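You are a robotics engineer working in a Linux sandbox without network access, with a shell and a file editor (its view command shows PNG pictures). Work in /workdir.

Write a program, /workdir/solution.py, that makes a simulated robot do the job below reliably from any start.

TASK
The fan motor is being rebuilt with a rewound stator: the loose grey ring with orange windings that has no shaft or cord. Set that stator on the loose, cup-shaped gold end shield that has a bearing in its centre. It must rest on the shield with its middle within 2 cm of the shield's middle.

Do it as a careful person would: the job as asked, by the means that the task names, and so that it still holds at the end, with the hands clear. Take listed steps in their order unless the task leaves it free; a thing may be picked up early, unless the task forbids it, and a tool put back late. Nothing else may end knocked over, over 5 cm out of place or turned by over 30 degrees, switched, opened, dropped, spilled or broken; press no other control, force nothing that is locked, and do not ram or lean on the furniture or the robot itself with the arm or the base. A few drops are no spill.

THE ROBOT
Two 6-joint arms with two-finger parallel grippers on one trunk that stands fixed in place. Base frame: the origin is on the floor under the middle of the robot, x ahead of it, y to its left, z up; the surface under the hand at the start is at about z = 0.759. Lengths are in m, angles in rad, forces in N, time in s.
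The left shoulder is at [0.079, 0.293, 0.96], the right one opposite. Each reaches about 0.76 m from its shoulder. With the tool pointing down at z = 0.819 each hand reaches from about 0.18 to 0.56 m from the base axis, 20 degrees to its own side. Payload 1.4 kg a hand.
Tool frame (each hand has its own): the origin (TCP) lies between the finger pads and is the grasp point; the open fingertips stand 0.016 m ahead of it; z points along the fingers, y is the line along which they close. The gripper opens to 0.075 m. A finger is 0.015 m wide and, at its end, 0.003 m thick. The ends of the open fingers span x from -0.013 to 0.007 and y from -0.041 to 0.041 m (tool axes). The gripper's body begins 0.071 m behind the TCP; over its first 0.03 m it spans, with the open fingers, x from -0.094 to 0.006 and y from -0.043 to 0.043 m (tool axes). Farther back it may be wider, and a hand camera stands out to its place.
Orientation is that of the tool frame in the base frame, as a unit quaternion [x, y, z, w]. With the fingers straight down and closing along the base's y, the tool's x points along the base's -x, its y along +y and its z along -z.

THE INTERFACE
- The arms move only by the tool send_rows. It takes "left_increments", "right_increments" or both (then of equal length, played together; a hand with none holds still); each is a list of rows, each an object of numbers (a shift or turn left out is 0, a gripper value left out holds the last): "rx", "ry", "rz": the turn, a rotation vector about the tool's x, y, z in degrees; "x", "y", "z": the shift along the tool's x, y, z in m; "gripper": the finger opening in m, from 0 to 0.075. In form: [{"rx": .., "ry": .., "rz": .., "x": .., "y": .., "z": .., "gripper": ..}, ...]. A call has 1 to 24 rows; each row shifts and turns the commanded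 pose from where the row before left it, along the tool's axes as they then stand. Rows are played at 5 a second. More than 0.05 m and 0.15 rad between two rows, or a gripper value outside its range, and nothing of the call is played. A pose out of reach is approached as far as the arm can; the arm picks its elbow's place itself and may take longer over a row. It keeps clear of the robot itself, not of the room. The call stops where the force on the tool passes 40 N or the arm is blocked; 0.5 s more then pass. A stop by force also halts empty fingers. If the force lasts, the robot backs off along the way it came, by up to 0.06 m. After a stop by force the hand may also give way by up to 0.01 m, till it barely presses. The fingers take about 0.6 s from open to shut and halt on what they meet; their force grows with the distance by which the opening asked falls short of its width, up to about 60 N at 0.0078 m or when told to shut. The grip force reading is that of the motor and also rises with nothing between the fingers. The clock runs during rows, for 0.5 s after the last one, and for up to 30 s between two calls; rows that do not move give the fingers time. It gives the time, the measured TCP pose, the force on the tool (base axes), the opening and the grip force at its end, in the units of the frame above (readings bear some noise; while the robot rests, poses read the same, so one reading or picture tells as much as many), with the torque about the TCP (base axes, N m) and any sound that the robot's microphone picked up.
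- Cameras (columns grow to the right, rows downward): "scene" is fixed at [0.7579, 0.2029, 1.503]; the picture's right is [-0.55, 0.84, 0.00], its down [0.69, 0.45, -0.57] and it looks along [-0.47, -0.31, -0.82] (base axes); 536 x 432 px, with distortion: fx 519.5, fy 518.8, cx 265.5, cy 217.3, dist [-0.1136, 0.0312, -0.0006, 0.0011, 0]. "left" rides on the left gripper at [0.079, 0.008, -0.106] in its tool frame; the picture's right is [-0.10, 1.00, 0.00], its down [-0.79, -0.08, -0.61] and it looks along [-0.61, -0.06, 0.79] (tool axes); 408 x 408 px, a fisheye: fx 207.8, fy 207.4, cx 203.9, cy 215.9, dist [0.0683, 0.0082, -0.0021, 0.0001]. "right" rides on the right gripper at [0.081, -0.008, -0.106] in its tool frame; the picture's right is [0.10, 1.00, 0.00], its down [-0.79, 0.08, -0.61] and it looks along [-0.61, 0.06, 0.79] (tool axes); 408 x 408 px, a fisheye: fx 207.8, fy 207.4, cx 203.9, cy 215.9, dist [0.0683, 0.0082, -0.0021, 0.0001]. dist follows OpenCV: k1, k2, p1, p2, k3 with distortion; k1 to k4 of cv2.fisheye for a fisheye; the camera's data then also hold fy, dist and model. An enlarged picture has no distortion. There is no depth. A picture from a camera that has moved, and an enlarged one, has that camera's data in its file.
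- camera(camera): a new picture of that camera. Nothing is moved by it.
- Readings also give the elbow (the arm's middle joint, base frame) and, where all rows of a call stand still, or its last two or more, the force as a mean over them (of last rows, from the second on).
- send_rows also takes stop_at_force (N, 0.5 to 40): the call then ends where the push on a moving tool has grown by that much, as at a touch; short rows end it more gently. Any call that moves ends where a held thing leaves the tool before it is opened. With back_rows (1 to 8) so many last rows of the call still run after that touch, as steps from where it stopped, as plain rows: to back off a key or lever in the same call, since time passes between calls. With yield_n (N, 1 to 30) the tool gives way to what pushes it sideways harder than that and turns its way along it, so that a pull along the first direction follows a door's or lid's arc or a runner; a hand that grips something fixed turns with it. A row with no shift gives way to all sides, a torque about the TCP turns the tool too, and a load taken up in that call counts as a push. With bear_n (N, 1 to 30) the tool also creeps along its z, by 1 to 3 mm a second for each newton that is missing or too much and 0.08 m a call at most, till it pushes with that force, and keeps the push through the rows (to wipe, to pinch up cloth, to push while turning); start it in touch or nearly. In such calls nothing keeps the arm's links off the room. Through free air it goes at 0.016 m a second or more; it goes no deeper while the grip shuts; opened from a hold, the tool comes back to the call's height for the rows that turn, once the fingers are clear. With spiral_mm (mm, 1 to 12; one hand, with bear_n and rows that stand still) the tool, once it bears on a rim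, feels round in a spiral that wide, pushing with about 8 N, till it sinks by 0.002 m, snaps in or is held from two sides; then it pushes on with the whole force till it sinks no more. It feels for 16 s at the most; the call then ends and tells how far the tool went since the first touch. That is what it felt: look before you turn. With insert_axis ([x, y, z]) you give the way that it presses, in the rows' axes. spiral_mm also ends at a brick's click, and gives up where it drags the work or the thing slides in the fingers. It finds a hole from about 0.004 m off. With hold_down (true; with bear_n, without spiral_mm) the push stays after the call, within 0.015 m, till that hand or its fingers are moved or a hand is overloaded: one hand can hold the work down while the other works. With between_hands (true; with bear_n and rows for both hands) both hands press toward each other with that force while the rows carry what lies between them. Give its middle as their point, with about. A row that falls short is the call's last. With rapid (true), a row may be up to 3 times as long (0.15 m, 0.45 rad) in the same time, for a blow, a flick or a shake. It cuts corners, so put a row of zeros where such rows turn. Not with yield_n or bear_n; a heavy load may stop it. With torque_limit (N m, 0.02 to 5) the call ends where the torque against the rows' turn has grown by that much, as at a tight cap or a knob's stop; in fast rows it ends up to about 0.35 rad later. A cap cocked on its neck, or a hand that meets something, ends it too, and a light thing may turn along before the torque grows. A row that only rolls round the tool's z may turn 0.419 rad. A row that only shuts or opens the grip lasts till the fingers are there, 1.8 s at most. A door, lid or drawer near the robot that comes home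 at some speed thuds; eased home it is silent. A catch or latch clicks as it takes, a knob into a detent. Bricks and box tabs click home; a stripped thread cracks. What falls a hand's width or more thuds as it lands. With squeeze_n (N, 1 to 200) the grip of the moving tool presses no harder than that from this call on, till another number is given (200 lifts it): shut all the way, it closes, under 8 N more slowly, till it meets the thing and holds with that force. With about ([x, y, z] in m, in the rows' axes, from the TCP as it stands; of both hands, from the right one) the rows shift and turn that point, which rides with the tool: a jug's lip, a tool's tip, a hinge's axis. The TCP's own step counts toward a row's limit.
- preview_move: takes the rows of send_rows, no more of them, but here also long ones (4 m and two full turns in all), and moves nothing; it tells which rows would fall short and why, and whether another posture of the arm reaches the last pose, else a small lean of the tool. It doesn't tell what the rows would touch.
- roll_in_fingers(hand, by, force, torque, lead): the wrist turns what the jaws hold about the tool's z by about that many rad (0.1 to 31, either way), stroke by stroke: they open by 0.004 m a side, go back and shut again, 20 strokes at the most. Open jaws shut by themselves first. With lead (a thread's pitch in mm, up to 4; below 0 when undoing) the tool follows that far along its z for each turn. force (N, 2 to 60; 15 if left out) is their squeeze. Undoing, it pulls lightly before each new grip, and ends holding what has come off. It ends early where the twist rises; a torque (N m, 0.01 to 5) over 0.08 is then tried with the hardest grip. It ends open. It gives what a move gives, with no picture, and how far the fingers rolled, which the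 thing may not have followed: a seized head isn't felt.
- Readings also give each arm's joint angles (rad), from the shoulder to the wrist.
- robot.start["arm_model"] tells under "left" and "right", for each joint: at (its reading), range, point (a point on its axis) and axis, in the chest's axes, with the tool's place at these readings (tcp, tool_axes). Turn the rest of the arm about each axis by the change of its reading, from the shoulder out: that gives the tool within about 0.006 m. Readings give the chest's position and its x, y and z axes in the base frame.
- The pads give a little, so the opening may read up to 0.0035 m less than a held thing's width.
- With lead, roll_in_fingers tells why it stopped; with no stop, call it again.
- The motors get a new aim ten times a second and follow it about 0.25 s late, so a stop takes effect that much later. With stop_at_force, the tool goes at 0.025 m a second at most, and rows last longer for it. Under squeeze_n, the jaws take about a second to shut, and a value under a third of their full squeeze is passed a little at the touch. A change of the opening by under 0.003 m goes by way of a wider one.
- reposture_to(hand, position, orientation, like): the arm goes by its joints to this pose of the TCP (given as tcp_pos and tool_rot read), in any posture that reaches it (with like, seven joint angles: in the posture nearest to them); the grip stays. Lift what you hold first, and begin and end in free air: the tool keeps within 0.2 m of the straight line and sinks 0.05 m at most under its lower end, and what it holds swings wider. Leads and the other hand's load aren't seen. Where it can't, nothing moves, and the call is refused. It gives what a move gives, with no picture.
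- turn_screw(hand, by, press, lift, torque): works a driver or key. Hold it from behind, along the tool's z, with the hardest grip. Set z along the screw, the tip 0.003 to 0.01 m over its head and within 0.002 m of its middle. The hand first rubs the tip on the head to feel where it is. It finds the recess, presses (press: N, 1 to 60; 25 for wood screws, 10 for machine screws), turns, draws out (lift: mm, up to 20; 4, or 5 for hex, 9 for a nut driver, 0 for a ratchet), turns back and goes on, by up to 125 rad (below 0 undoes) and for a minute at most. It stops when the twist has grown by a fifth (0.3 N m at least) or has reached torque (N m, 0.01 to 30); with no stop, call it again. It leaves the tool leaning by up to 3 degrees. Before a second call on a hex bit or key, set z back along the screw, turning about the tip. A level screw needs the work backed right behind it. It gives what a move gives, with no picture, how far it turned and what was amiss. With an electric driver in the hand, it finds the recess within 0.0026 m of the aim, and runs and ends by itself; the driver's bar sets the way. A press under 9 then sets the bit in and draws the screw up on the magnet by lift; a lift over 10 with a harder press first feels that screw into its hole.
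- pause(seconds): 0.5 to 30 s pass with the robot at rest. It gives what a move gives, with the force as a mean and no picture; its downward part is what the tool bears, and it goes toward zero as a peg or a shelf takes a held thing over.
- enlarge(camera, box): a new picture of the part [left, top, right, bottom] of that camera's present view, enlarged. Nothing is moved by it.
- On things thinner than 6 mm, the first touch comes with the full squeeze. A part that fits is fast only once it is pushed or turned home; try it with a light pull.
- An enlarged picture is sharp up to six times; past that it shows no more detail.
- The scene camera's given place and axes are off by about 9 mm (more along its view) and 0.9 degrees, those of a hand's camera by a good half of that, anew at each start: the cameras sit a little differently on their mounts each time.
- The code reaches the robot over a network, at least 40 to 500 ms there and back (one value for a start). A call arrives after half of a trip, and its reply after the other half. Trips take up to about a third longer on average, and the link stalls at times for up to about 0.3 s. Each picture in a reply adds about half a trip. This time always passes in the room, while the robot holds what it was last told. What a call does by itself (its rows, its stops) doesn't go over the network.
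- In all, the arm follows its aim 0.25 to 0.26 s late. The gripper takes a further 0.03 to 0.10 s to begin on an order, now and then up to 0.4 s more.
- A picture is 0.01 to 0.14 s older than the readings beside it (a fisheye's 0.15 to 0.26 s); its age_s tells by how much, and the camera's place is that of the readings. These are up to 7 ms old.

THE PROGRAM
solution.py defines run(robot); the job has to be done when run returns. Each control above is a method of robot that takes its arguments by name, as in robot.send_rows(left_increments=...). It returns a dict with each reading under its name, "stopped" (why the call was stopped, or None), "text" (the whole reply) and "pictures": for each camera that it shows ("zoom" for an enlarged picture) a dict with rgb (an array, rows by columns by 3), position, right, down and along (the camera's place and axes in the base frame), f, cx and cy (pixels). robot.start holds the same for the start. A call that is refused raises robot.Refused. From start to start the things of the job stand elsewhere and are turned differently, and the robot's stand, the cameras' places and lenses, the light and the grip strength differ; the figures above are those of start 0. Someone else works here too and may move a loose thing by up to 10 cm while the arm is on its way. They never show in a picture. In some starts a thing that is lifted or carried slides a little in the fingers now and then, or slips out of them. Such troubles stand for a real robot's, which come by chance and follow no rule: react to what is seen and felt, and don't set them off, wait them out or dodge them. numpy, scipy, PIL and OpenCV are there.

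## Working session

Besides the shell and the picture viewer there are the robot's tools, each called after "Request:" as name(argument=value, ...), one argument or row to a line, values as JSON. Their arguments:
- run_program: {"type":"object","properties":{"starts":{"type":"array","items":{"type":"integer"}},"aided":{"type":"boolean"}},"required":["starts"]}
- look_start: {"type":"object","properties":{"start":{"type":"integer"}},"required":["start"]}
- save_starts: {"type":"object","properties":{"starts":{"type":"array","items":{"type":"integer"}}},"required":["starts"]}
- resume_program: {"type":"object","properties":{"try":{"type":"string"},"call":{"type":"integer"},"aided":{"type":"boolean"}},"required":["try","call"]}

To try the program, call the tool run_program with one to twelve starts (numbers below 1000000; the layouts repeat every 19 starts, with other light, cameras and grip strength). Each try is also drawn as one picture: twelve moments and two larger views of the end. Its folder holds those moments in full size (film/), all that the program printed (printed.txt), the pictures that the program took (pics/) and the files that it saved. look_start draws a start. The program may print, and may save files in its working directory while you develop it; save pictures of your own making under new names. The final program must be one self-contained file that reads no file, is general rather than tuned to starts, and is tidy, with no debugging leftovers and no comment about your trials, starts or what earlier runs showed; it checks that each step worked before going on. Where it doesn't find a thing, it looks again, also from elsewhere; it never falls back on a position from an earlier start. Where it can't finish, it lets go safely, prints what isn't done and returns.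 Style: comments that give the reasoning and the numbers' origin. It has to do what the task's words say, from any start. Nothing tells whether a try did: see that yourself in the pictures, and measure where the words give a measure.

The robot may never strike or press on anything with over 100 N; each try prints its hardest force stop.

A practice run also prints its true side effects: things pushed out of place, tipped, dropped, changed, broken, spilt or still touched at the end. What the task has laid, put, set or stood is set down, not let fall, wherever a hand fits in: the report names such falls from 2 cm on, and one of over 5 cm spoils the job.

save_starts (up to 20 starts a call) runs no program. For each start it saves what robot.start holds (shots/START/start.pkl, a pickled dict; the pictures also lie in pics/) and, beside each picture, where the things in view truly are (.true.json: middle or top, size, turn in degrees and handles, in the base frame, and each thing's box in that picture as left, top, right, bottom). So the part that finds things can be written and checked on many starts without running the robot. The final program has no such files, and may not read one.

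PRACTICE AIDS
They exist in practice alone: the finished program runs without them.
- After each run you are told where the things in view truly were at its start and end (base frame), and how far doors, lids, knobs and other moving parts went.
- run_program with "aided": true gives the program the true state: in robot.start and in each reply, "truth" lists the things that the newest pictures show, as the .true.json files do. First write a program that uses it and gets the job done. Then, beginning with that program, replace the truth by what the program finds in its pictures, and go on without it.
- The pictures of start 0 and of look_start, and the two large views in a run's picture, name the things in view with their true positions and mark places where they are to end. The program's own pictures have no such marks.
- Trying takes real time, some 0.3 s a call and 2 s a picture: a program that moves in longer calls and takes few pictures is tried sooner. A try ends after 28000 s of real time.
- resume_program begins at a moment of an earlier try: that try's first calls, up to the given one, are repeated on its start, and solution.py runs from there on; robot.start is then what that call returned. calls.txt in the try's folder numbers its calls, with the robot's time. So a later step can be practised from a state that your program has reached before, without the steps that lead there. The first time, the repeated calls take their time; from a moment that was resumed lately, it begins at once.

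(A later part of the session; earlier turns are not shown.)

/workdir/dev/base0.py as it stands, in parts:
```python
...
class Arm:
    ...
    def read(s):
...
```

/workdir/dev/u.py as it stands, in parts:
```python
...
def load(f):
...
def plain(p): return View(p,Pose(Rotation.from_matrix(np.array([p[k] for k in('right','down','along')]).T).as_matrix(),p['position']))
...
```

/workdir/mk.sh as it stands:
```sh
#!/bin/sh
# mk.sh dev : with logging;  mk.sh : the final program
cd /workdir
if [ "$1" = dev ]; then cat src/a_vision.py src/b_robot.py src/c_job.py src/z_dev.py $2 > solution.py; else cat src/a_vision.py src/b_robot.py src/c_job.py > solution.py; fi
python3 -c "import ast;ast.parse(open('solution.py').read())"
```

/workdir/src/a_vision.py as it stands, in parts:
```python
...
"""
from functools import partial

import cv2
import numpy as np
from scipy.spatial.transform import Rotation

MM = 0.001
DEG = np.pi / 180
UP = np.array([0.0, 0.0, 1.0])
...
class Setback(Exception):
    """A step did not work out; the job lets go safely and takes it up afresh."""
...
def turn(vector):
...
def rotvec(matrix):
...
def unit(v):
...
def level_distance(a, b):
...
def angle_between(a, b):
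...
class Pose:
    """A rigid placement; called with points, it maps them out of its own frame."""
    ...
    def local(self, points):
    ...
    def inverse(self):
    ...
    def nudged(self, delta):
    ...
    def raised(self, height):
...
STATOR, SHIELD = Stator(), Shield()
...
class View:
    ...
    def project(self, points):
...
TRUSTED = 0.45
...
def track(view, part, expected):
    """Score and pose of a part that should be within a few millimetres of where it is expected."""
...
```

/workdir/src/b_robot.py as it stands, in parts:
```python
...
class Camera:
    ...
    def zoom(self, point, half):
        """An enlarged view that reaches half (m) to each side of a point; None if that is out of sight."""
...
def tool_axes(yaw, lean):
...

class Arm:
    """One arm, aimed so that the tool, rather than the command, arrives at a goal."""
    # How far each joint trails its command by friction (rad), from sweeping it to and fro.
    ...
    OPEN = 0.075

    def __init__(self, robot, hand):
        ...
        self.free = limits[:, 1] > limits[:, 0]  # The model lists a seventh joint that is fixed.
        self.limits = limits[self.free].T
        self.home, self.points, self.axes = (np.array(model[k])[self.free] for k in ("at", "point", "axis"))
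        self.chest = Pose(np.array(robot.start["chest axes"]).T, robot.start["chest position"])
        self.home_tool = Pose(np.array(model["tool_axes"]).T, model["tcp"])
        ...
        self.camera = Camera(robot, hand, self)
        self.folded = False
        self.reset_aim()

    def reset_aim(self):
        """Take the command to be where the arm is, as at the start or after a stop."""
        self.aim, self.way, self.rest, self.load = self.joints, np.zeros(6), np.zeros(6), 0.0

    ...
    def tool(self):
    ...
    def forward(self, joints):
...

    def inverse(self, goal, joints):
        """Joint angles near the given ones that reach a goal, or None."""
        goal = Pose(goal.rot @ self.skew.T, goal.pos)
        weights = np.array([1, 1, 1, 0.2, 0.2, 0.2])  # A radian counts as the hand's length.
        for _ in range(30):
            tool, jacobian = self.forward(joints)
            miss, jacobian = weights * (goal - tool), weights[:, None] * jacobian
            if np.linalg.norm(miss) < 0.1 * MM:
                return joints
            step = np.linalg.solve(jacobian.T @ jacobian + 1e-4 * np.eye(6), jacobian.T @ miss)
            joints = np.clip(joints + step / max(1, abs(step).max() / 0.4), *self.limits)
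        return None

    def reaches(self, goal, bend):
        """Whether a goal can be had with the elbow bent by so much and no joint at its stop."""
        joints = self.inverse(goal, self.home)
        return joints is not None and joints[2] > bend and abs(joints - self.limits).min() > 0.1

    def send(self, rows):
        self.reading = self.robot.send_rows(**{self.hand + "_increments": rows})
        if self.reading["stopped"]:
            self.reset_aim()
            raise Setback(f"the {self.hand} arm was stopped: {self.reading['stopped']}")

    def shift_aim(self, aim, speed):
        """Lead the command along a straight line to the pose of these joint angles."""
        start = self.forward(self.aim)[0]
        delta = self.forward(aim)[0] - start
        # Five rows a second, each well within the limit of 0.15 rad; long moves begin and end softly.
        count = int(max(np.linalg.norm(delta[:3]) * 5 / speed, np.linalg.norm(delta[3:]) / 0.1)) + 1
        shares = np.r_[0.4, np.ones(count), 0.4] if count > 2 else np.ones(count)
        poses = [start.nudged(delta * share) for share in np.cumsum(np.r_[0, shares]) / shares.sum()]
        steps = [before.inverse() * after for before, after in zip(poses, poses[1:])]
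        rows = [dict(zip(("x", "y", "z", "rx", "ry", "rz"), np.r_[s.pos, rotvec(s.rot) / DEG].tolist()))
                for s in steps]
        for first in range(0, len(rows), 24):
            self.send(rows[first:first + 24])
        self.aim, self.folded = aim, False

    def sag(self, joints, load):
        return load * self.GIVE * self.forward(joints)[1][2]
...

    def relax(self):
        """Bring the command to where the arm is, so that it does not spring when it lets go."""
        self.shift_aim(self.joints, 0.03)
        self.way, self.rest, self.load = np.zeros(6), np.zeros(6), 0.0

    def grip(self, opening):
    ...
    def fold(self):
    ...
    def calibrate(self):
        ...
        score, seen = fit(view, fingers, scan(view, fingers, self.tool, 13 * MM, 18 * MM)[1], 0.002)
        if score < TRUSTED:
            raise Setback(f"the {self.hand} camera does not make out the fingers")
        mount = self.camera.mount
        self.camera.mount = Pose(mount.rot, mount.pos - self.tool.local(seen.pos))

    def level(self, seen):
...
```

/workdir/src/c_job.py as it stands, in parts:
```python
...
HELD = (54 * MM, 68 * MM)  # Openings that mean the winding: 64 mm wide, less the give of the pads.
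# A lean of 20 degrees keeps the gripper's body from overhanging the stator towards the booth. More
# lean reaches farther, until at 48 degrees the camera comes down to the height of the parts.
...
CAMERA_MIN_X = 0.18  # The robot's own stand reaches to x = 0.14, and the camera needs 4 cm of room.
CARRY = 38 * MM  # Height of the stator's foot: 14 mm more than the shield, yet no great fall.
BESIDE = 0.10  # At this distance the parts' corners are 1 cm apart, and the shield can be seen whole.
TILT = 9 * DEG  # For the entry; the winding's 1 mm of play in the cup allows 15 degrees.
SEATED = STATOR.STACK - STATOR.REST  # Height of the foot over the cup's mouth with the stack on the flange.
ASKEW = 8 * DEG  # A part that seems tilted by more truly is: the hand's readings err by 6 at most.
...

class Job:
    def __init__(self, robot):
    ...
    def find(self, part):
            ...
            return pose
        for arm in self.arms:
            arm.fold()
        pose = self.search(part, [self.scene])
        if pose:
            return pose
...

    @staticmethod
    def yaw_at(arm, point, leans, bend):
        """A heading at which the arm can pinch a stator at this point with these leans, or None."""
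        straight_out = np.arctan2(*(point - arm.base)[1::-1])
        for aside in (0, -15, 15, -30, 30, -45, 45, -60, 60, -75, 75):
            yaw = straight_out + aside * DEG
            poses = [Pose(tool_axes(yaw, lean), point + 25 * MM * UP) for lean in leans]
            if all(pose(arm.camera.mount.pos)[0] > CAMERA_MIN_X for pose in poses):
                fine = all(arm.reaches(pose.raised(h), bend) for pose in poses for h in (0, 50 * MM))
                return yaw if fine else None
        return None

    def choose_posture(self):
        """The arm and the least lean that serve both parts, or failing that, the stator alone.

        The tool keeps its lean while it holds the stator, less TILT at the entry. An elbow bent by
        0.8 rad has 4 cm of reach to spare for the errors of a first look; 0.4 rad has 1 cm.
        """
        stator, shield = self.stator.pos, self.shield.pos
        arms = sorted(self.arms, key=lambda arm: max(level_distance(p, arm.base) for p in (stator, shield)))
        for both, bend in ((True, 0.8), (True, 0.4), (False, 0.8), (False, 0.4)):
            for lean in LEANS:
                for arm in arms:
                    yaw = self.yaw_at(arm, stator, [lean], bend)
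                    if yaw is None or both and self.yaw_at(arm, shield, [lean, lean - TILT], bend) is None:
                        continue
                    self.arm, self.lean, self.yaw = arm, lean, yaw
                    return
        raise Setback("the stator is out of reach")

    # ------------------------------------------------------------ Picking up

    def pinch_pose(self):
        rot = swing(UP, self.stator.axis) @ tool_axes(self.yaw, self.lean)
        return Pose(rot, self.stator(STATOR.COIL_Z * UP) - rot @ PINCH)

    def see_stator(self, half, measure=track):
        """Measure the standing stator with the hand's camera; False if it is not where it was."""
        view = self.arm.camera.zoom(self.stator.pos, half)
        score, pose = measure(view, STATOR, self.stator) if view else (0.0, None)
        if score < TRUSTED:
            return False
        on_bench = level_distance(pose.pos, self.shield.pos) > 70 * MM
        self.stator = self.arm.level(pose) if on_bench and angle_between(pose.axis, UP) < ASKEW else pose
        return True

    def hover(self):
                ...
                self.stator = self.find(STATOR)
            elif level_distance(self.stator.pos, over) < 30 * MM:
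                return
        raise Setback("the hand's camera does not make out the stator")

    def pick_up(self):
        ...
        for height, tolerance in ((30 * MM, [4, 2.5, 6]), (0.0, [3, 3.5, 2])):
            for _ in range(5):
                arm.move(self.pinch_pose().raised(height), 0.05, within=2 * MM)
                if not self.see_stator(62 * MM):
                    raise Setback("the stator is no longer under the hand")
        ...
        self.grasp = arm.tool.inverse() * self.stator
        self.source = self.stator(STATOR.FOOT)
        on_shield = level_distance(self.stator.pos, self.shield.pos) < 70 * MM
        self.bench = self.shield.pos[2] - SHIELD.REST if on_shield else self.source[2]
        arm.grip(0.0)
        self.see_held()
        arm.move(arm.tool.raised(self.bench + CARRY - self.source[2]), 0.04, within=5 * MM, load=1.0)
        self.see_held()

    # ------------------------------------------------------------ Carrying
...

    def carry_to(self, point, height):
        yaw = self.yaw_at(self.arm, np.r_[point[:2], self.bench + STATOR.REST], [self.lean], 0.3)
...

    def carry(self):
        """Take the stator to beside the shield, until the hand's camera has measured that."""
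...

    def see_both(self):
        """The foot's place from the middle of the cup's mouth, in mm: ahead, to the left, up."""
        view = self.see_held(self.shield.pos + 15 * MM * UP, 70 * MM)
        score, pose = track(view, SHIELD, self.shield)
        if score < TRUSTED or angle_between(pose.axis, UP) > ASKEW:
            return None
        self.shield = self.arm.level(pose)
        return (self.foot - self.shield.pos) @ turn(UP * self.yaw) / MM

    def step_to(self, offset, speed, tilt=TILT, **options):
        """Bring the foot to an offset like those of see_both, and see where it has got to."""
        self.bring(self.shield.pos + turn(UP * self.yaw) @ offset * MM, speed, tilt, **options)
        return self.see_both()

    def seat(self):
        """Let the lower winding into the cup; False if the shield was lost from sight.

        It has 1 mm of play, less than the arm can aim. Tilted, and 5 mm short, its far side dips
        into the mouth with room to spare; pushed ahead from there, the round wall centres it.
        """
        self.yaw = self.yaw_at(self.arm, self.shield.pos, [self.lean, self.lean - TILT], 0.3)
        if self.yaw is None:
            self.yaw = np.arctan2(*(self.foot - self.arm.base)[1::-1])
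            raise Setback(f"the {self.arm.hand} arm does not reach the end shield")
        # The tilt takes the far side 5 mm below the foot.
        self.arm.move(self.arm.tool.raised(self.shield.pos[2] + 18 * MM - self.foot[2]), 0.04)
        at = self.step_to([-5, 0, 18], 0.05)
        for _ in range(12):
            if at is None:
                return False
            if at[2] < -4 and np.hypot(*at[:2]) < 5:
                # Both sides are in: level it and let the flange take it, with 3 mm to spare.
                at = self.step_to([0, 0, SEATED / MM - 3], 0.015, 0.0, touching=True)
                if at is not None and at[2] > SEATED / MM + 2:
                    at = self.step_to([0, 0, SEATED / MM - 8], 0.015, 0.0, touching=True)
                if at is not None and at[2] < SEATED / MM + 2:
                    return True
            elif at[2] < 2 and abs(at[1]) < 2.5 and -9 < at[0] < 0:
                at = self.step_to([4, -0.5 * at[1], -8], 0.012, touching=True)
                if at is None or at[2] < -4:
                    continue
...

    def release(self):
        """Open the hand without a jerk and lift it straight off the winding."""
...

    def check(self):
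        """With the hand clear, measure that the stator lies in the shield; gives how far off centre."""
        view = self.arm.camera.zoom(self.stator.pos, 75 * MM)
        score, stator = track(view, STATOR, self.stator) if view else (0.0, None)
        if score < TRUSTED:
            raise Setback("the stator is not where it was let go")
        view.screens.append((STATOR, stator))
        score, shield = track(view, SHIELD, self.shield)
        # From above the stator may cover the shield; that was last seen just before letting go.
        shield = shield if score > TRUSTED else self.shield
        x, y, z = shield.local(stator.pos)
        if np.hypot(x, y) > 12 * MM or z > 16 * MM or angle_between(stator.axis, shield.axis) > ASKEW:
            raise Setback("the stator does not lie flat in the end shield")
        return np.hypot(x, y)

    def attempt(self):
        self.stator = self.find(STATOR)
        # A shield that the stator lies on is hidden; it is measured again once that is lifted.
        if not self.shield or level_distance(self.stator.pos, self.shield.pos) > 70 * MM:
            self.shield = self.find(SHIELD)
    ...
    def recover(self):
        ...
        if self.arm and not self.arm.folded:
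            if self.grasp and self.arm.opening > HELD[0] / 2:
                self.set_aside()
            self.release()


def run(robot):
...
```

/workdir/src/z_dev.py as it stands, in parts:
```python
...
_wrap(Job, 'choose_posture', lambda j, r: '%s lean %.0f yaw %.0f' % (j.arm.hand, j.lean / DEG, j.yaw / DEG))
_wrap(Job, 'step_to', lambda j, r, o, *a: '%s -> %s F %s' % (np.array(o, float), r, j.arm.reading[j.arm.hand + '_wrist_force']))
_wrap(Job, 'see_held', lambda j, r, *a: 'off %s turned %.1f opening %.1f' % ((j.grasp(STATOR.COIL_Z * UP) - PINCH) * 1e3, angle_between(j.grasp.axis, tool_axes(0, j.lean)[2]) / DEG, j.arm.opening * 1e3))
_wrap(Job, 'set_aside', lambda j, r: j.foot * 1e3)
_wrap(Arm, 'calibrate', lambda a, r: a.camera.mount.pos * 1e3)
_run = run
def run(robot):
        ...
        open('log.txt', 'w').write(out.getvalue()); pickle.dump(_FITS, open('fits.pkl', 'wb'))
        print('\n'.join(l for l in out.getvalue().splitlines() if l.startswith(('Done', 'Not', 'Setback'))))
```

View /workdir/dev/a.png

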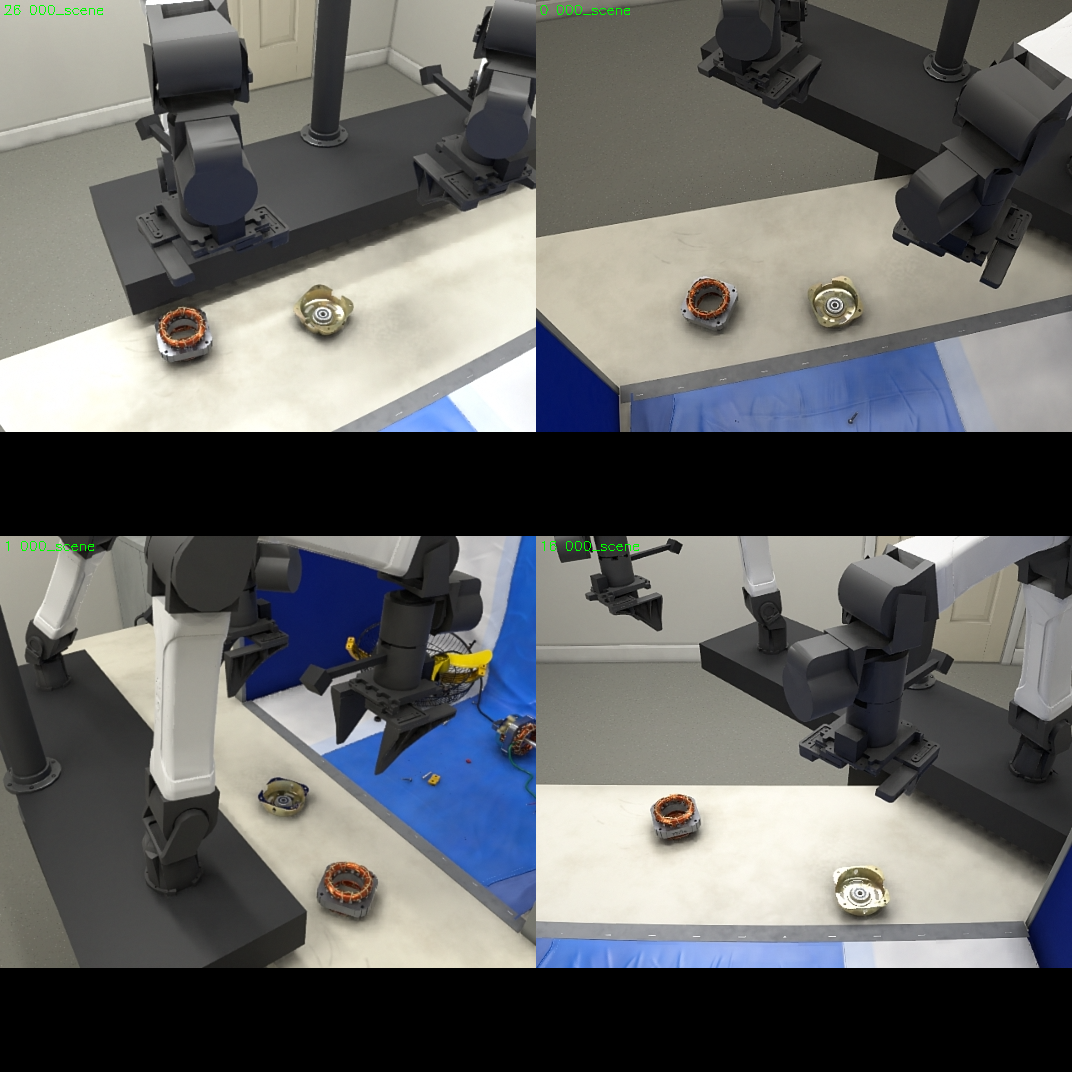

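```bash
cd /workdir/dev; cat > e30.py <<'EOF'
from u import *
from scipy.optimize import least_squares
V={s:plain(load(f'../shots/{s}/pics/000_scene')) for s in (26,1,0,16)}
for name,obs in (('right top',{26:(128,284),1:(305,373),16:(701,644-536)}),('right bottom',{26:(131,312),1:(305,407),16:(701,668-536)})):
    obs={k:(v[0]-536 if v[0]>536 else v[0],v[1]) for k,v in obs.items()}
    r=least_squares(lambda p:np.hstack([V[s].project(p)-uv for s,uv in obs.items()]),[.14,-.42,.89]); print(name,r.x*1e3,r.fun)
r=pickle.load(open('../shots/26/start.pkl','rb')); m=r['arm_model']['right']
for k,v in m.items(): print(k,np.round(np.array(v),3).tolist())
EOF
python3 e30.py
cd ..; cat > src/x_prev.py <<'EOF'

def run(robot):
    import re
    job = Job(robot); arm = job.arms[0]
    def ok(P, yaw, lean):
        rot = tool_axes(yaw, lean*DEG); g = Pose(rot, P - rot @ PINCH)
        poses = [arm.tool, g.raised(0.1), g]
        steps = [a.inverse()*b for a, b in zip(poses, poses[1:])]
        rows = [dict(zip(("x", "y", "z", "rx", "ry", "rz"), np.r_[s.pos, rotvec(s.rot) / DEG].tolist())) for s in steps]
        r = robot.preview_move(right_increments=rows)
        return r
    for x, y in ((.19,-.377),(.2,-.3),(.23,-.3),(.26,-.3),(.23,-.455),(.18,-.47),(.27,-.39),(.27,-.36),(.22,-.2),(.25,-.11),(.26,-.18),(.2,-.1),(.28,-.2),(.31,-.17)):
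        P = np.array([x, y, 0.798]); rad = np.arctan2(*(P - arm.base)[1::-1]); line = ''
        for lean in (-20, -10, 0, 10, 20):
            line += '  %3d:' % lean + ''.join('.' if 'short' in ok(P, rad + a*DEG, lean)['text'] else 'Y' for a in (-40, -20, 0, 20, 40))
        print(x, y, 'rad %3.0f' % (rad/DEG), line)
    for P in ([.2,-.3,.798],[.4,-.3,.798]): print({k: v for k, v in ok(np.array(P), 0, 20).items() if k not in ('truth',)})
EOF
cat src/a_vision.py src/b_robot.py src/c_job.py src/x_prev.py > solution.py
```

```text
right top [ 160.1 -430.6  846.4] [-2.9  2.8 -2.1 -2.4  0.8  0.4]
right bottom [ 159.5 -436.8  786.6] [-2.6  3.8 -1.9 -2.2  2.3 -1.2]
at [-0.2, -0.143, 0.0, 2.037, 1.252, 1.566, -0.205]
range [[-2.583, 3.019], [-1.536, 2.059], [0.0, 0.0], [0.035, 3.054], [-1.536, 1.536], [0.035, 3.107], [-2.059, 2.059]]
point [[0.06, -0.3, -0.041], [0.08, -0.304, 0.0], [0.08, -0.304, 0.0], [0.043, -0.296, 0.261], [0.289, -0.346, 0.24], [0.328, -0.354, 0.166], [0.289, -0.346, 0.131]]
axis [[0.0, 0.0, 1.0], [0.198, 0.98, 0.0], [0.0, 0.0, 0.0], [0.198, 0.98, 0.0], [0.198, 0.98, 0.0], [-0.98, 0.198, 0.005], [-0.004, 0.006, -1.0]]Traceback (most recent call last):
    return bound(*args, **kwds)
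numpy._core._exceptions._UFuncOutputCastingError: Cannot cast ufunc 'multiply' output from dtype('float64') to dtype('bool') with casting rule 'same_kind'

During handling of the above exception, another exception occurred:

Traceback (most recent call last):
  File "/workdir/dev/e30.py", line 8, in <module>
    for k,v in m.items(): print(k,np.round(np.array(v),3).tolist())
                                  ~~~~~~~~^^^^^^^^^^^^^^^
numpy._core._exceptions._UFuncOutputCastingError: Cannot cast ufunc 'multiply' output from dtype('float64') to dtype('bool') with casting rule 'same_kind'
```

Request:
run_program(
  starts=[26],
  aided=true,
)

```text
start 26: the program ran to its end; ended at 86 s after 352 calls; force stops 0; side effects: none; picture: runs/014_start26/film.png
truly, at the start (base frame, m): rewound stator middle [0.215, -0.377, 0.782], turned 171.0 degrees; front end shield middle [0.259, -0.176, 0.771], turned -155.0 degrees; plain yoke clamp middle [0.568, -0.271, 0.763], turned 22.0 degrees
truly, at the end (base frame, m): rewound stator middle [0.215, -0.377, 0.782], turned 171.0 degrees; front end shield middle [0.259, -0.176, 0.771], turned -155.0 degrees; plain yoke clamp middle [0.568, -0.271, 0.763], turned 22.0 degrees
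0.19 -0.377 rad -31   -20:...YY  -10:...YY    0:...YY   10:.....   20:.....
0.2 -0.3 rad   0   -20:YYYYY  -10:Y..YY    0:.....   10:.....   20:.....
0.23 -0.3 rad   0   -20:YYYYY  -10:YYYYY    0:YYYYY   10:Y..YY   20:Y...Y
0.26 -0.3 rad   0   -20:YYYYY  -10:YYYYY    0:YYYYY   10:YYYYY   20:YY.YY
0.23 -0.455 rad -42   -20:YYYYY  -10:YYYYY    0:YYYYY   10:YYYYY   20:YYYYY
0.18 -0.47 rad -55   -20:YYYYY  -10:YYYYY    0:YYYYY   10:YYYYY   20:YY.Y.
0.27 -0.39 rad -23   -20:YYYYY  -10:YYYYY    0:YYYYY   10:YYYYY   20:YYYYY
0.27 -0.36 rad -16   -20:YYYYY  -10:YYYYY    0:YYYYY   10:YYYYY   20:YYYYY
0.22 -0.2 rad  32   -20:YY...  -10:YYY..    0:YYYY.   10:YY...   20:Y....
0.25 -0.11 rad  45   -20:.....  -10:.....    0:.....   10:.....   20:.....
0.26 -0.18 rad  31   -20:YY...  -10:YY...    0:YY...   10:YYYYY   20:YYYYY
0.2 -0.1 rad  55   -20:.....  -10:.....    0:.....   10:.....   20:.....
0.28 -0.2 rad  24   -20:YYY..  -10:YYY..    0:YYYYY   10:YYYYY   20:YYYYY
0.31 -0.17 rad  28   -20:YY...  -10:YY...    0:YY...   10:YYYYY   20:.YYYY
{'stopped': None, 'text': "right hand would fall short: row 1, 2 (row 1: the arm would meet the robot's body; short by 0.035 m and 0.157 rad; no clear posture reaches the last pose from here; it does with the tool turned by [0.349, 0.367, 0.122] rad about the base axes)", 'right hand would fall short': "row 1, 2 (row 1: the arm would meet the robot's body; short by 0.035 m and 0.157 rad; no clear posture reaches the last pose from here; it does with the tool turned by [0.349, 0.367, 0.122] rad about the base axes)", 'pictures': {}}
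{'stopped': None, 'text': 'every row is in reach', 'every row is in reach': '', 'pictures': {}}
```

```bash
cd /workdir; cat > src/x_prev.py <<'EOF'

def run(robot):
    job = Job(robot); arm = job.arms[0]
    job.arms[1].fold()
    P = np.array([.215, -.377, 0.84]); rot = tool_axes(-85*DEG, 20*DEG); g = Pose(rot, P - rot @ PINCH)
    arm.move(g.raised(0.06), 0.1)
    print(arm.tool.pos*1e3, arm.forward(arm.aim)[0].pos*1e3)
    for k in range(2):
        d = arm.tool.rot.T @ (-0.02*UP)
        r = robot.send_rows(right_increments=[dict(x=d[0], y=d[1], z=d[2])]*2); arm.reading = r
        print({k: v for k, v in r.items() if k not in ('truth', 'pictures', 'text') and not k.startswith(('left', 'chest'))}); 
    print(r['text'])
    r = robot.send_rows(right_increments=[dict(x=-d[0], y=-d[1], z=-d[2])]*2); print(r['right_tcp_pos'])
EOF
cat src/a_vision.py src/b_robot.py src/c_job.py src/x_prev.py > solution.py
```

```text
(no output)
```

Request:
run_program(
  starts=[26],
  aided=true,
)

```text
start 26: the program ran to its end; ended at 10 s after 5 calls; force stops 0; side effects: none; picture: runs/015_start26/film.png
truly, at the start (base frame, m): rewound stator middle [0.215, -0.377, 0.782], turned 171.0 degrees; front end shield middle [0.259, -0.176, 0.771], turned -155.0 degrees; plain yoke clamp middle [0.568, -0.271, 0.763], turned 22.0 degrees
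truly, at the end (base frame, m): rewound stator middle [0.215, -0.377, 0.782], turned 171.0 degrees; front end shield middle [0.259, -0.176, 0.771], turned -155.0 degrees; long self-tapping screw middle [0.529, -0.24, 0.763], turned -154.0 degrees; plain yoke clamp middle [0.568, -0.271, 0.763], turned 22.0 degrees; motor screw middle [0.569, -0.253, 0.763], turned 93.0 degrees
[ 215.6 -373.6  910.9] [ 214.14919429 -374.49020717  909.79500098]
{'stopped': None, 'clock': 7.3, 'right_tcp_pos': [0.216, -0.3743, 0.8718], 'right_tool_rot': [0.668, 0.724, -0.114, 0.132], 'right_wrist_force': [0.9, 1.0, 1.9], 'right_ft_torque': [0.04, 0.07, 0.01], 'right_opening': 0.0751, 'right_gripper_force': 0.0, 'right_joint angles': [-0.367, -0.414, 0.0, 2.571, 0.817, 1.881, 1.098], 'right_elbow': [-0.0181, -0.2687, 1.2014], "right joints allow a turn about the tool's z of": [0.873, -0.698]}
{'stopped': None, 'clock': 8.4, 'right_tcp_pos': [0.2159, -0.3741, 0.8429], 'right_tool_rot': [0.668, 0.724, -0.114, 0.132], 'right_wrist_force': [-0.2, -0.1, 2.3], 'right_ft_torque': [0.06, 0.06, 0.04], 'right_opening': 0.0751, 'right_gripper_force': 0.1, 'right_joint angles': [-0.365, -0.349, 0.0, 2.66, 0.663, 1.881, 1.1], 'right_elbow': [-0.0036, -0.2751, 1.2073], 'right hand out of reach, approached as far as the arm can': "row 2 (row 2: the arm would meet the robot's body; short by 0.011 m and 0.0 rad)", "right joints allow a turn about the tool's z of": [0.175, -0.698]}
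clock: 8.4
left_tcp_pos: [0.14, 0.2012, 1.0301]
left_tool_rot: [0.411, 0.872, -0.114, 0.24]
left_wrist_force: [1.1, -0.6, 1.6]
left_ft_torque: [0.03, 0.04, 0.08]
left_opening: 0.075
left_gripper_force: 0.1
left_joint angles: [0.89, -0.846, 0.0, 2.143, 1.307, 1.573, 0.009]
left_elbow: [-0.0507, 0.4354, 1.1341]
right_tcp_pos: [0.2159, -0.3741, 0.8429]
right_tool_rot: [0.668, 0.724, -0.114, 0.132]
right_wrist_force: [-0.2, -0.1, 2.3]
right_ft_torque: [0.06, 0.06, 0.04]
right_opening: 0.0751
right_gripper_force: 0.1
right_joint angles: [-0.365, -0.349, 0.0, 2.66, 0.663, 1.881, 1.1]
right_elbow: [-0.0036, -0.2751, 1.2073]
right hand out of reach, approached as far as the arm can: row 2 (row 2: the arm would meet the robot's body; short by 0.011 m and 0.0 rad)
right joints allow a turn about the tool's z of: [0.175, -0.698]
chest position: [-0.0, -0.0002, 0.9599]
chest axes: [[1.0, 0.0, 0.0], [0.0, 1.0, 0.0], [0.0, 0.0, 1.0]]
[0.2133, -0.3729, 0.8785]
```

```bash
cd /workdir; cp -r src src_v1; python3 - <<'EOF'
import re
p='src/a_vision.py'; s=open(p).read()
s=s.replace("from scipy.spatial.transform import Rotation","from scipy.optimize import least_squares\nfrom scipy.spatial.transform import Rotation")
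open(p,'w').write(s)

p='src/b_robot.py'; s=open(p).read()
a=s.index("    def inverse(self, goal, joints):"); b=s.index("    def relax(self):")
s=s[:a]+'''    def inverse(self, goal, joints):
        """The joint angles near the given ones that come nearest to a goal, and by how much they miss."""
        goal = Pose(goal.rot @ self.skew.T, goal.pos)
        weights = np.array([1, 1, 1, 0.2, 0.2, 0.2])  # A radian counts as the hand's length.
        best = least_squares(lambda q: weights * (self.forward(q)[0] - goal), np.clip(joints, *self.limits),
                             lambda q: weights[:, None] * self.forward(q)[1], self.limits, xtol=1e-5, max_nfev=30)
        return best.x, np.linalg.norm(best.fun)

    def reaches(self, goal, elbow):
        """Whether a goal can be had with the elbow at this angle or more, and no joint at its stop."""
        joints, miss = self.inverse(goal, self.home)
        return miss < MM and joints[2] > elbow and abs(joints - self.limits).min() > 0.1

    def clears(self, goals):
        """Whether the robot says that the hand gets through these poses without meeting the robot itself."""
        poses = [self.forward(self.aim)[0]] + [Pose(goal.rot @ self.skew.T, goal.pos) for goal in goals]
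        return "fall short" not in self.robot.preview_move(**{self.hand + "_increments": rows_along(poses)})["text"]

    def send(self, rows):
        self.reading = self.robot.send_rows(**{self.hand + "_increments": rows})
        trouble = self.reading["stopped"] or "out of reach" in self.reading["text"] and "out of reach"
        if trouble:
            self.reset_aim()
            raise Setback(f"the {self.hand} arm did not get through ({trouble})")

    def shift_aim(self, aim, speed):
        """Lead the command along a straight line to the pose of these joint angles."""
        start = self.forward(self.aim)[0]
        delta = self.forward(aim)[0] - start
        # Five rows a second, each well within the limit of 0.15 rad; long moves begin and end softly.
        count = int(max(np.linalg.norm(delta[:3]) * 5 / speed, np.linalg.norm(delta[3:]) / 0.1)) + 1
        shares = np.r_[0.4, np.ones(count), 0.4] if count > 2 else np.ones(count)
        rows = rows_along([start.nudged(delta * share) for share in np.cumsum(np.r_[0, shares]) / shares.sum()])
        self.folded = False
        for first in range(0, len(rows), 24):
            self.send(rows[first:first + 24])
        self.aim = aim

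    def sag(self, joints, load):
        return load * self.GIVE * self.forward(joints)[1][2]

    def move(self, goal, speed, within=None, load=None):
        """Go to a goal in a straight line; with within (m), correct up to twice more.

        The command leads the goal by the sag under the load (1: the stator), by the friction of each
        joint in the way that it goes, and by whatever else the tool trails it now. So against
        something solid, each move presses harder by its own length, at some 0.3 N a millimetre.
        """
        load = self.load if load is None else load
        for _ in range(3 if within else 1):
            now, target = (self.inverse(pose, self.joints)[0] for pose in (self.tool, goal))
            rest = self.aim - now - self.sag(now, self.load) - self.way * self.FRICTION
            # Less than 1.5 mrad is within the rounding of the readings and no reason to reverse.
            self.way = np.where(abs(target - now) > 1.5e-3, np.sign(target - now), self.way)
            self.load = load
            self.shift_aim(target + self.sag(target, load) + self.way * self.FRICTION + rest, speed)
            if not within or np.linalg.norm(goal.pos - self.tool.pos) < within:
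                return

'''+s[b:]
s=s.replace("self.aim, self.way, self.rest, self.load = self.joints, np.zeros(6), np.zeros(6), 0.0","self.aim, self.way, self.load = self.joints, np.zeros(6), 0.0")
s=s.replace("        self.way, self.rest, self.load = np.zeros(6), np.zeros(6), 0.0\n","        self.way, self.load = np.zeros(6), 0.0\n")
s=s.replace('''class Arm:
''','''def rows_along(poses):
    steps = [before.inverse() * after for before, after in zip(poses, poses[1:])]
    return [dict(zip(("x", "y", "z", "rx", "ry", "rz"), np.r_[s.pos, rotvec(s.rot) / DEG].tolist())) for s in steps]


class Arm:
''')
s=s.replace('''        self.limits = limits[self.free].T
''','''        self.limits = limits[self.free].T
        self.limits[0, 2] = 0.4  # By the model the elbow is straight at 0.24, where it cannot be steered.
''')
s=s.replace('''        self.folded = False
        self.reset_aim()
''','''        self.folded = self.calibrated = False
        self.reset_aim()
''')
s=s.replace('''        if score < TRUSTED:
            raise Setback(f"the {self.hand} camera does not make out the fingers")
        mount = self.camera.mount
        self.camera.mount = Pose(mount.rot, mount.pos - self.tool.local(seen.pos))
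''','''        if score > TRUSTED:
            mount = self.camera.mount
            self.camera.mount, self.calibrated = Pose(mount.rot, mount.pos - self.tool.local(seen.pos)), True
''')
open(p,'w').write(s)

p='src/c_job.py'; s=open(p).read()
a=s.index("# A lean of 20 degrees keeps"); b=s.index("CARRY = 38")
s=s[:a]+'''# A lean of 20 degrees keeps the gripper's body from overhanging the stator, and lets the camera look
# under it. More lean reaches farther, until at 48 degrees the camera comes down to the height of
# the parts; less lean keeps the hand off the robot's own stand.
LEANS = np.array([20, 24, 28, 32, 36, 40, 44, 48, 10, 0, -10]) * DEG
CAMERA_MIN_X = 0.135  # From farther back, the stand's front edge (x = 0.16) is in the camera's way.
# Elbow angles that leave 4 cm and 1 cm of reach to spare. The straighter, the worse the arm aims.
EASY, STRETCHED = 1.0, 0.65
'''+s[b:]
a=s.index("    @staticmethod\n    def yaw_at"); b=s.index("    # ------------------------------------------------------------ Picking up")
s=s[:a]+'''    @staticmethod
    def approaches(arm, point, leans, elbow):
        """The headings, each with its tool poses, at which the arm reaches a stator at this point."""
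        found = []
        for aside in (0, -15, 15, -30, 30, -45, 45):
            yaw = np.arctan2(*(point - arm.base)[1::-1]) + aside * DEG
            poses = [Pose(tool_axes(yaw, lean), point + h * MM * UP) for h in (75, 20) for lean in leans]
            if all(pose(arm.camera.mount.pos)[0] > CAMERA_MIN_X for pose in poses):
                if not all(arm.reaches(pose, elbow) for pose in poses):
                    break  # Turning farther aside would only shorten the reach.
                found.append((yaw, poses))
        return found

    @staticmethod
    def first_clear(arm, approaches):
        return next((yaw for yaw, poses in approaches if arm.clears(poses)), None)

    def choose_posture(self):
        """The arm and the lean that serve both parts, or failing that, the stator alone.

        The tool keeps its lean while it holds the stator, less TILT at the entry.
        """
        stator, shield = self.stator.pos, self.shield.pos
        arms = sorted(self.arms, key=lambda arm: max(level_distance(p, arm.base) for p in (stator, shield)))
        for both, elbow, lean, arm in product((True, False), (EASY, STRETCHED), LEANS, arms):
            places = [self.approaches(arm, stator, [lean], elbow)]
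            if both and places[0]:
                places.append(self.approaches(arm, shield, [lean, lean - TILT], elbow))
            if all(places):
                self.arms[arm is self.arms[0]].fold()
                yaws = [self.first_clear(arm, place) for place in places]
                if None not in yaws:
                    self.arm, self.lean, self.yaw = arm, lean, yaws[0]
                    return
        raise Setback("the stator is out of reach")

    def head_for(self, point, leans):
        """Choose the working arm's heading for a place where the stator is to go."""
        place = np.r_[point[:2], self.bench + STATOR.REST]
        yaw = self.first_clear(self.arm, self.approaches(self.arm, place, leans, STRETCHED - 0.1))
        if yaw is None:
            raise Setback(f"the {self.arm.hand} arm does not reach on with this grip")
        self.yaw = yaw

'''+s[b:]
s=s.replace('''            for arm in self.arms:
                if arm is not self.arm:
                    arm.fold()
            over =''','''            over =''')
s=s.replace('''            for _ in range(5):
                arm.move(self.pinch_pose().raised(height), 0.05, within=2 * MM)
''','''            for _ in range(5):
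                arm.move(self.pinch_pose().raised(height), 0.05, within=2 * MM)
''')
s=s.replace('''        self.source = self.stator(STATOR.FOOT)
        on_shield = level_distance(self.stator.pos, self.shield.pos) < 70 * MM
        self.bench = self.shield.pos[2] - SHIELD.REST if on_shield else self.source[2]
        arm.grip(0.0)
        self.see_held()
        arm.move(arm.tool.raised(self.bench + CARRY - self.source[2]), 0.04, within=5 * MM, load=1.0)
        self.see_held()
''','''        if self.on_bench(self.stator) or self.source is None:
            self.source = self.foot
            self.bench = self.source[2]
        arm.grip(0.0)
        self.see_held()
        self.lift(self.bench + CARRY)
        self.see_held()
''')
s=s.replace('''        on_bench = level_distance(pose.pos, self.shield.pos) > 70 * MM
        self.stator = self.arm.level(pose) if on_bench and angle_between(pose.axis, UP) < ASKEW else pose
''','''        self.stator = self.arm.level(pose) if self.on_bench(pose) else pose
''')
s=s.replace('''    def pinch_pose(self):''','''    def on_bench(self, stator):
        """Whether the stator stands upright and free of the shield; each is 72 mm across."""
        return level_distance(stator.pos, self.shield.pos) > 65 * MM and angle_between(stator.axis, UP) < ASKEW

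    def pinch_pose(self):''')
s=s.replace('''            elif level_distance(self.stator.pos, over) < 30 * MM:
                return
        raise Setback("the hand's camera does not make out the stator")''','''            elif level_distance(self.stator.pos, over) < 30 * MM and self.arm.calibrated:
                return
        raise Setback("the hand's camera does not make out the stator and the fingers")''')
a=s.index("    def carry_to(self"); b=s.index("    def carry(self)")
s=s[:a]+'''    def lift(self, height):
        """Raise the foot straight up to a height, unless it is there already."""
        if self.foot[2] < height - 2 * MM:
            self.arm.move(self.arm.tool.raised(height - self.foot[2]), 0.04, within=4 * MM, load=1.0)

    def carry_to(self, point, height):
        self.head_for(point, [self.lean])
        self.bring(np.r_[point[:2], self.bench + height], 0.1, within=6 * MM)

'''+s[b:]
a=s.index("    def see_both(self)"); b=s.index("    def release(self)")
s=s[:a]+'''    def see_both(self):
        """The foot's place from the middle of the cup's mouth, in mm: ahead, to the left, up.

        As the stator sinks it hides the shield. Below 8 mm the near flange still tells left from
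        right, but no longer the distance; below -4 mm it is left to the arm's readings.
        """
        view = self.see_held(self.shield.pos + 15 * MM * UP, 70 * MM)
        axes, height = turn(UP * self.yaw), self.foot[2] - self.shield.pos[2]
        if height > -4 * MM:
            score, pose = track(view, SHIELD, self.shield)
            seen = score > TRUSTED and angle_between(pose.axis, UP) < ASKEW
            if height > 8 * MM and not seen:
                raise OutOfSight("the end shield is not under the stator")
            if height > 8 * MM:
                self.shield = self.arm.level(pose)
            elif seen:
                self.shield.pos += axes[:, 1] * (axes[:, 1] @ (pose.pos - self.shield.pos))
        return (self.foot - self.shield.pos) @ axes / MM

    def step_to(self, offset, speed=0.015, tilt=TILT):
        """Bring the foot to an offset like those of see_both, and see where it has got to."""
        self.bring(self.shield.pos + turn(UP * self.yaw) @ offset * MM, speed, tilt)
        return self.see_both()

    def enter(self):
        """One try at letting the lower winding into the cup; whether the stack then lies on the flange.

        It has 1 mm of play, less than the arm can aim. Tilted, and 5 mm short, its far side dips
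        into the mouth with room to spare; pushed ahead from there, the round wall centres it,
        provided that it is less than 2 mm off to the side. The arm ends each step some 4 mm too
        high or low, so a step that does not sink far enough is followed up by a further one.
        """
        self.lift(self.shield.pos[2] + 18 * MM)  # The tilt takes the far side 5 mm below the foot.
        x, y, z = self.step_to([-5, 0, 18], 0.05)
        for _ in range(5):
            if abs(y) > 1.5 or abs(x + 5) > 5:
                x, y, z = self.step_to([np.clip(x, -7, -3), 0, max(z, 12)])
        x, y, z = self.step_to([-5, 0, -2], 0.02)
        for _ in range(3):
            if z > 2 or abs(y) > 1.8:
                x, y, z = self.step_to([min(x, -4), 0, z - 4 * (z > 2)])
        if z > 3 or abs(y) > 2.5:
            return False
        x, y, z = self.step_to([4, -0.5 * y, z - 7], 0.012)
        if z > -6:  # With its near side on the rim, the foot gets no lower than -4.
            x, y, z = self.step_to([x + 1, y, z - 5])
        if z > -5:
            return False
        self.shield.pos[:2] = self.foot[:2]  # The push has taken the shield along.
        z = self.step_to([0, 0, SEATED - 4], tilt=0.0)[2]
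        if abs(z - SEATED) > 2:
            z = self.step_to([0, 0, z - 6], tilt=0.0)[2]
        return abs(z - SEATED) < 4

    def set_on_shield(self):
        self.carry()
        for _ in range(6):
            try:
                self.head_for(self.shield.pos, [self.lean, self.lean - TILT])
                if self.enter():
                    return self.release()
            except OutOfSight:
                self.lift(self.bench + CARRY)
                self.carry()
        raise Setback("the winding does not go into the cup")

    def leave_shield(self):
        """Take the held stator from over the shield, back along the way that it came."""
        if level_distance(self.foot, self.shield.pos) < BESIDE - 10 * MM:
            self.lift(self.bench + CARRY)
            self.carry_to(self.shield.pos + BESIDE * unit((self.source - self.shield.pos) * [1, 1, 0]), CARRY)
        self.bring(self.foot, 0.03)

    def set_down(self):
        """Lower the stator by steps until the tool stays well behind: then something bears it."""
        arm, top = self.arm, self.arm.tool.pos[2]
        for depth in np.arange(6, 120, 6) * MM:
            arm.move(arm.tool.raised(-6 * MM), 0.03)
            if arm.tool.pos[2] - (top - depth) > 14 * MM or arm.opening < HELD[0] / 2:
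                return

'''+s[b:]
s=s.replace("SEATED = STATOR.STACK - STATOR.REST  # Height of the foot over the cup's mouth with the stack on the flange.","SEATED = (STATOR.STACK - STATOR.REST) / MM  # The foot over the cup's mouth with the stack on the flange, in mm.")
s=s.replace('''class Job:''','''class OutOfSight(Setback):
    """The shield is not where it was last seen; it can be sought again without letting go."""


class Job:''')
a=s.index("    def check(self)"); b=s.index("    def attempt(self)")
s=s[:a]+'''    def check(self):
        """With the hand clear, measure that the stator lies in the shield; gives how far off centre."""
        view = self.arm.camera.zoom(self.stator.pos, 75 * MM)
        score, stator = track(view, STATOR, self.stator) if view else (0.0, None)
        if score < TRUSTED:
            raise Setback("the stator is not where it was let go")
        # It now covers the shield. Seated, its middle is 7 mm over the mouth; on the rim, 23 mm.
        x, y, z = self.shield.local(stator.pos)
        if np.hypot(x, y) > 10 * MM or z > 15 * MM or angle_between(stator.axis, UP) > ASKEW:
            raise Setback("the stator does not lie flat in the end shield")
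        return np.hypot(x, y)

'''+s[b:]
s=s.replace("if not self.shield or level_distance(self.stator.pos, self.shield.pos) > 70 * MM:","if not self.shield or self.on_bench(self.stator):")
s=s.replace('''            if self.grasp and self.arm.opening > HELD[0] / 2:
                self.set_aside()
''','''            if self.grasp and self.arm.opening > HELD[0] / 2:
                with suppress(Setback):  # Failing that, it is set down where it is.
                    self.leave_shield()
                self.set_down()
''')
open(p,'w').write(s)
p='src/a_vision.py'; s=open(p).read()
s=s.replace("from functools import partial\n","from contextlib import suppress\nfrom functools import partial\nfrom itertools import product\n")
open(p,'w').write(s)
p='src/z_dev.py'; s=open(p).read()
s=s.replace("_wrap(Job, 'set_aside'","_wrap(Job, 'set_down'")
s=s.replace("'%s -> %s F %s' % (np.array(o, float), r, j.arm.reading[j.arm.hand + '_wrist_force'])","'%s -> %s F %s elbow %.2f' % (np.array(o, float), r, j.arm.reading[j.arm.hand + '_wrist_force'], j.arm.joints[2])")
s=s.replace("_wrap(Arm, 'calibrate', lambda a, r: a.camera.mount.pos * 1e3)","""_wrap(Arm, 'calibrate', lambda a, r: '%s score %.2f' % (a.camera.mount.pos * 1e3, _T['fit']))
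_wrap(Job, 'enter', lambda j, r: r)
_wrap(Job, 'head_for', lambda j, r, *a: '%.0f' % (j.yaw / DEG))
_fit = fit
def fit(*a, **k):
    r = _fit(*a, **k); _T['fit'] = r[0]; return r""")
s=s.replace("if l.startswith(('Done', 'Not', 'Setback'))))","if l.startswith(('Done', 'Not', 'Setback', 'enter', 'choose'))))")
open(p,'w').write(s)
EOF
./mk.sh dev; cd dev; cat > e31.py <<'EOF'
from u import *
class R:
    def __init__(s,st): s.start=st
    def preview_move(s,**k): return {'text':''}
def things(s):
    return sum([ (lambda j: j if isinstance(j,list) else j.get('things',j))(json.load(open(f))) for f in glob.glob(f'../shots/{s}/pics/*.true.json')],[])
Arm.fold=lambda s:None
for s in range(19):
    j=Job(R(pickle.load(open(f'../shots/{s}/start.pkl','rb')))); T={t['name']:t for t in things(s)}
    j.stator=Pose(np.eye(3),T['rewound stator']['centre']); j.shield=Pose(np.eye(3),np.array(T['front end shield']['centre'])+[0,0,.012])
    t=time.time(); j.choose_posture(); print(s,j.arm.hand,round(j.lean/DEG),round(j.yaw/DEG),'%.1fs'%(time.time()-t))
EOF
python3 e31.py
```

```text
0 right 32 22 0.3s
1 right 20 -23 0.2s
2 right 40 19 0.2s
3 right 36 12 0.4s
4 right 20 -25 0.1s
5 right 20 -15 0.1s
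6 right 20 -21 0.1s
7 right 20 -56 0.1s
8 right 20 -43 0.2s
9 right 20 -42 0.2s
10 right 24 18 0.3s
11 right 32 15 0.3s
12 right 44 25 0.2s
13 left 28 -43 0.3s
14 right 28 14 0.2s
15 right 28 22 0.1s
16 left 32 -42 0.3s
17 right 36 18 0.1s
18 right 32 29 0.1s
```

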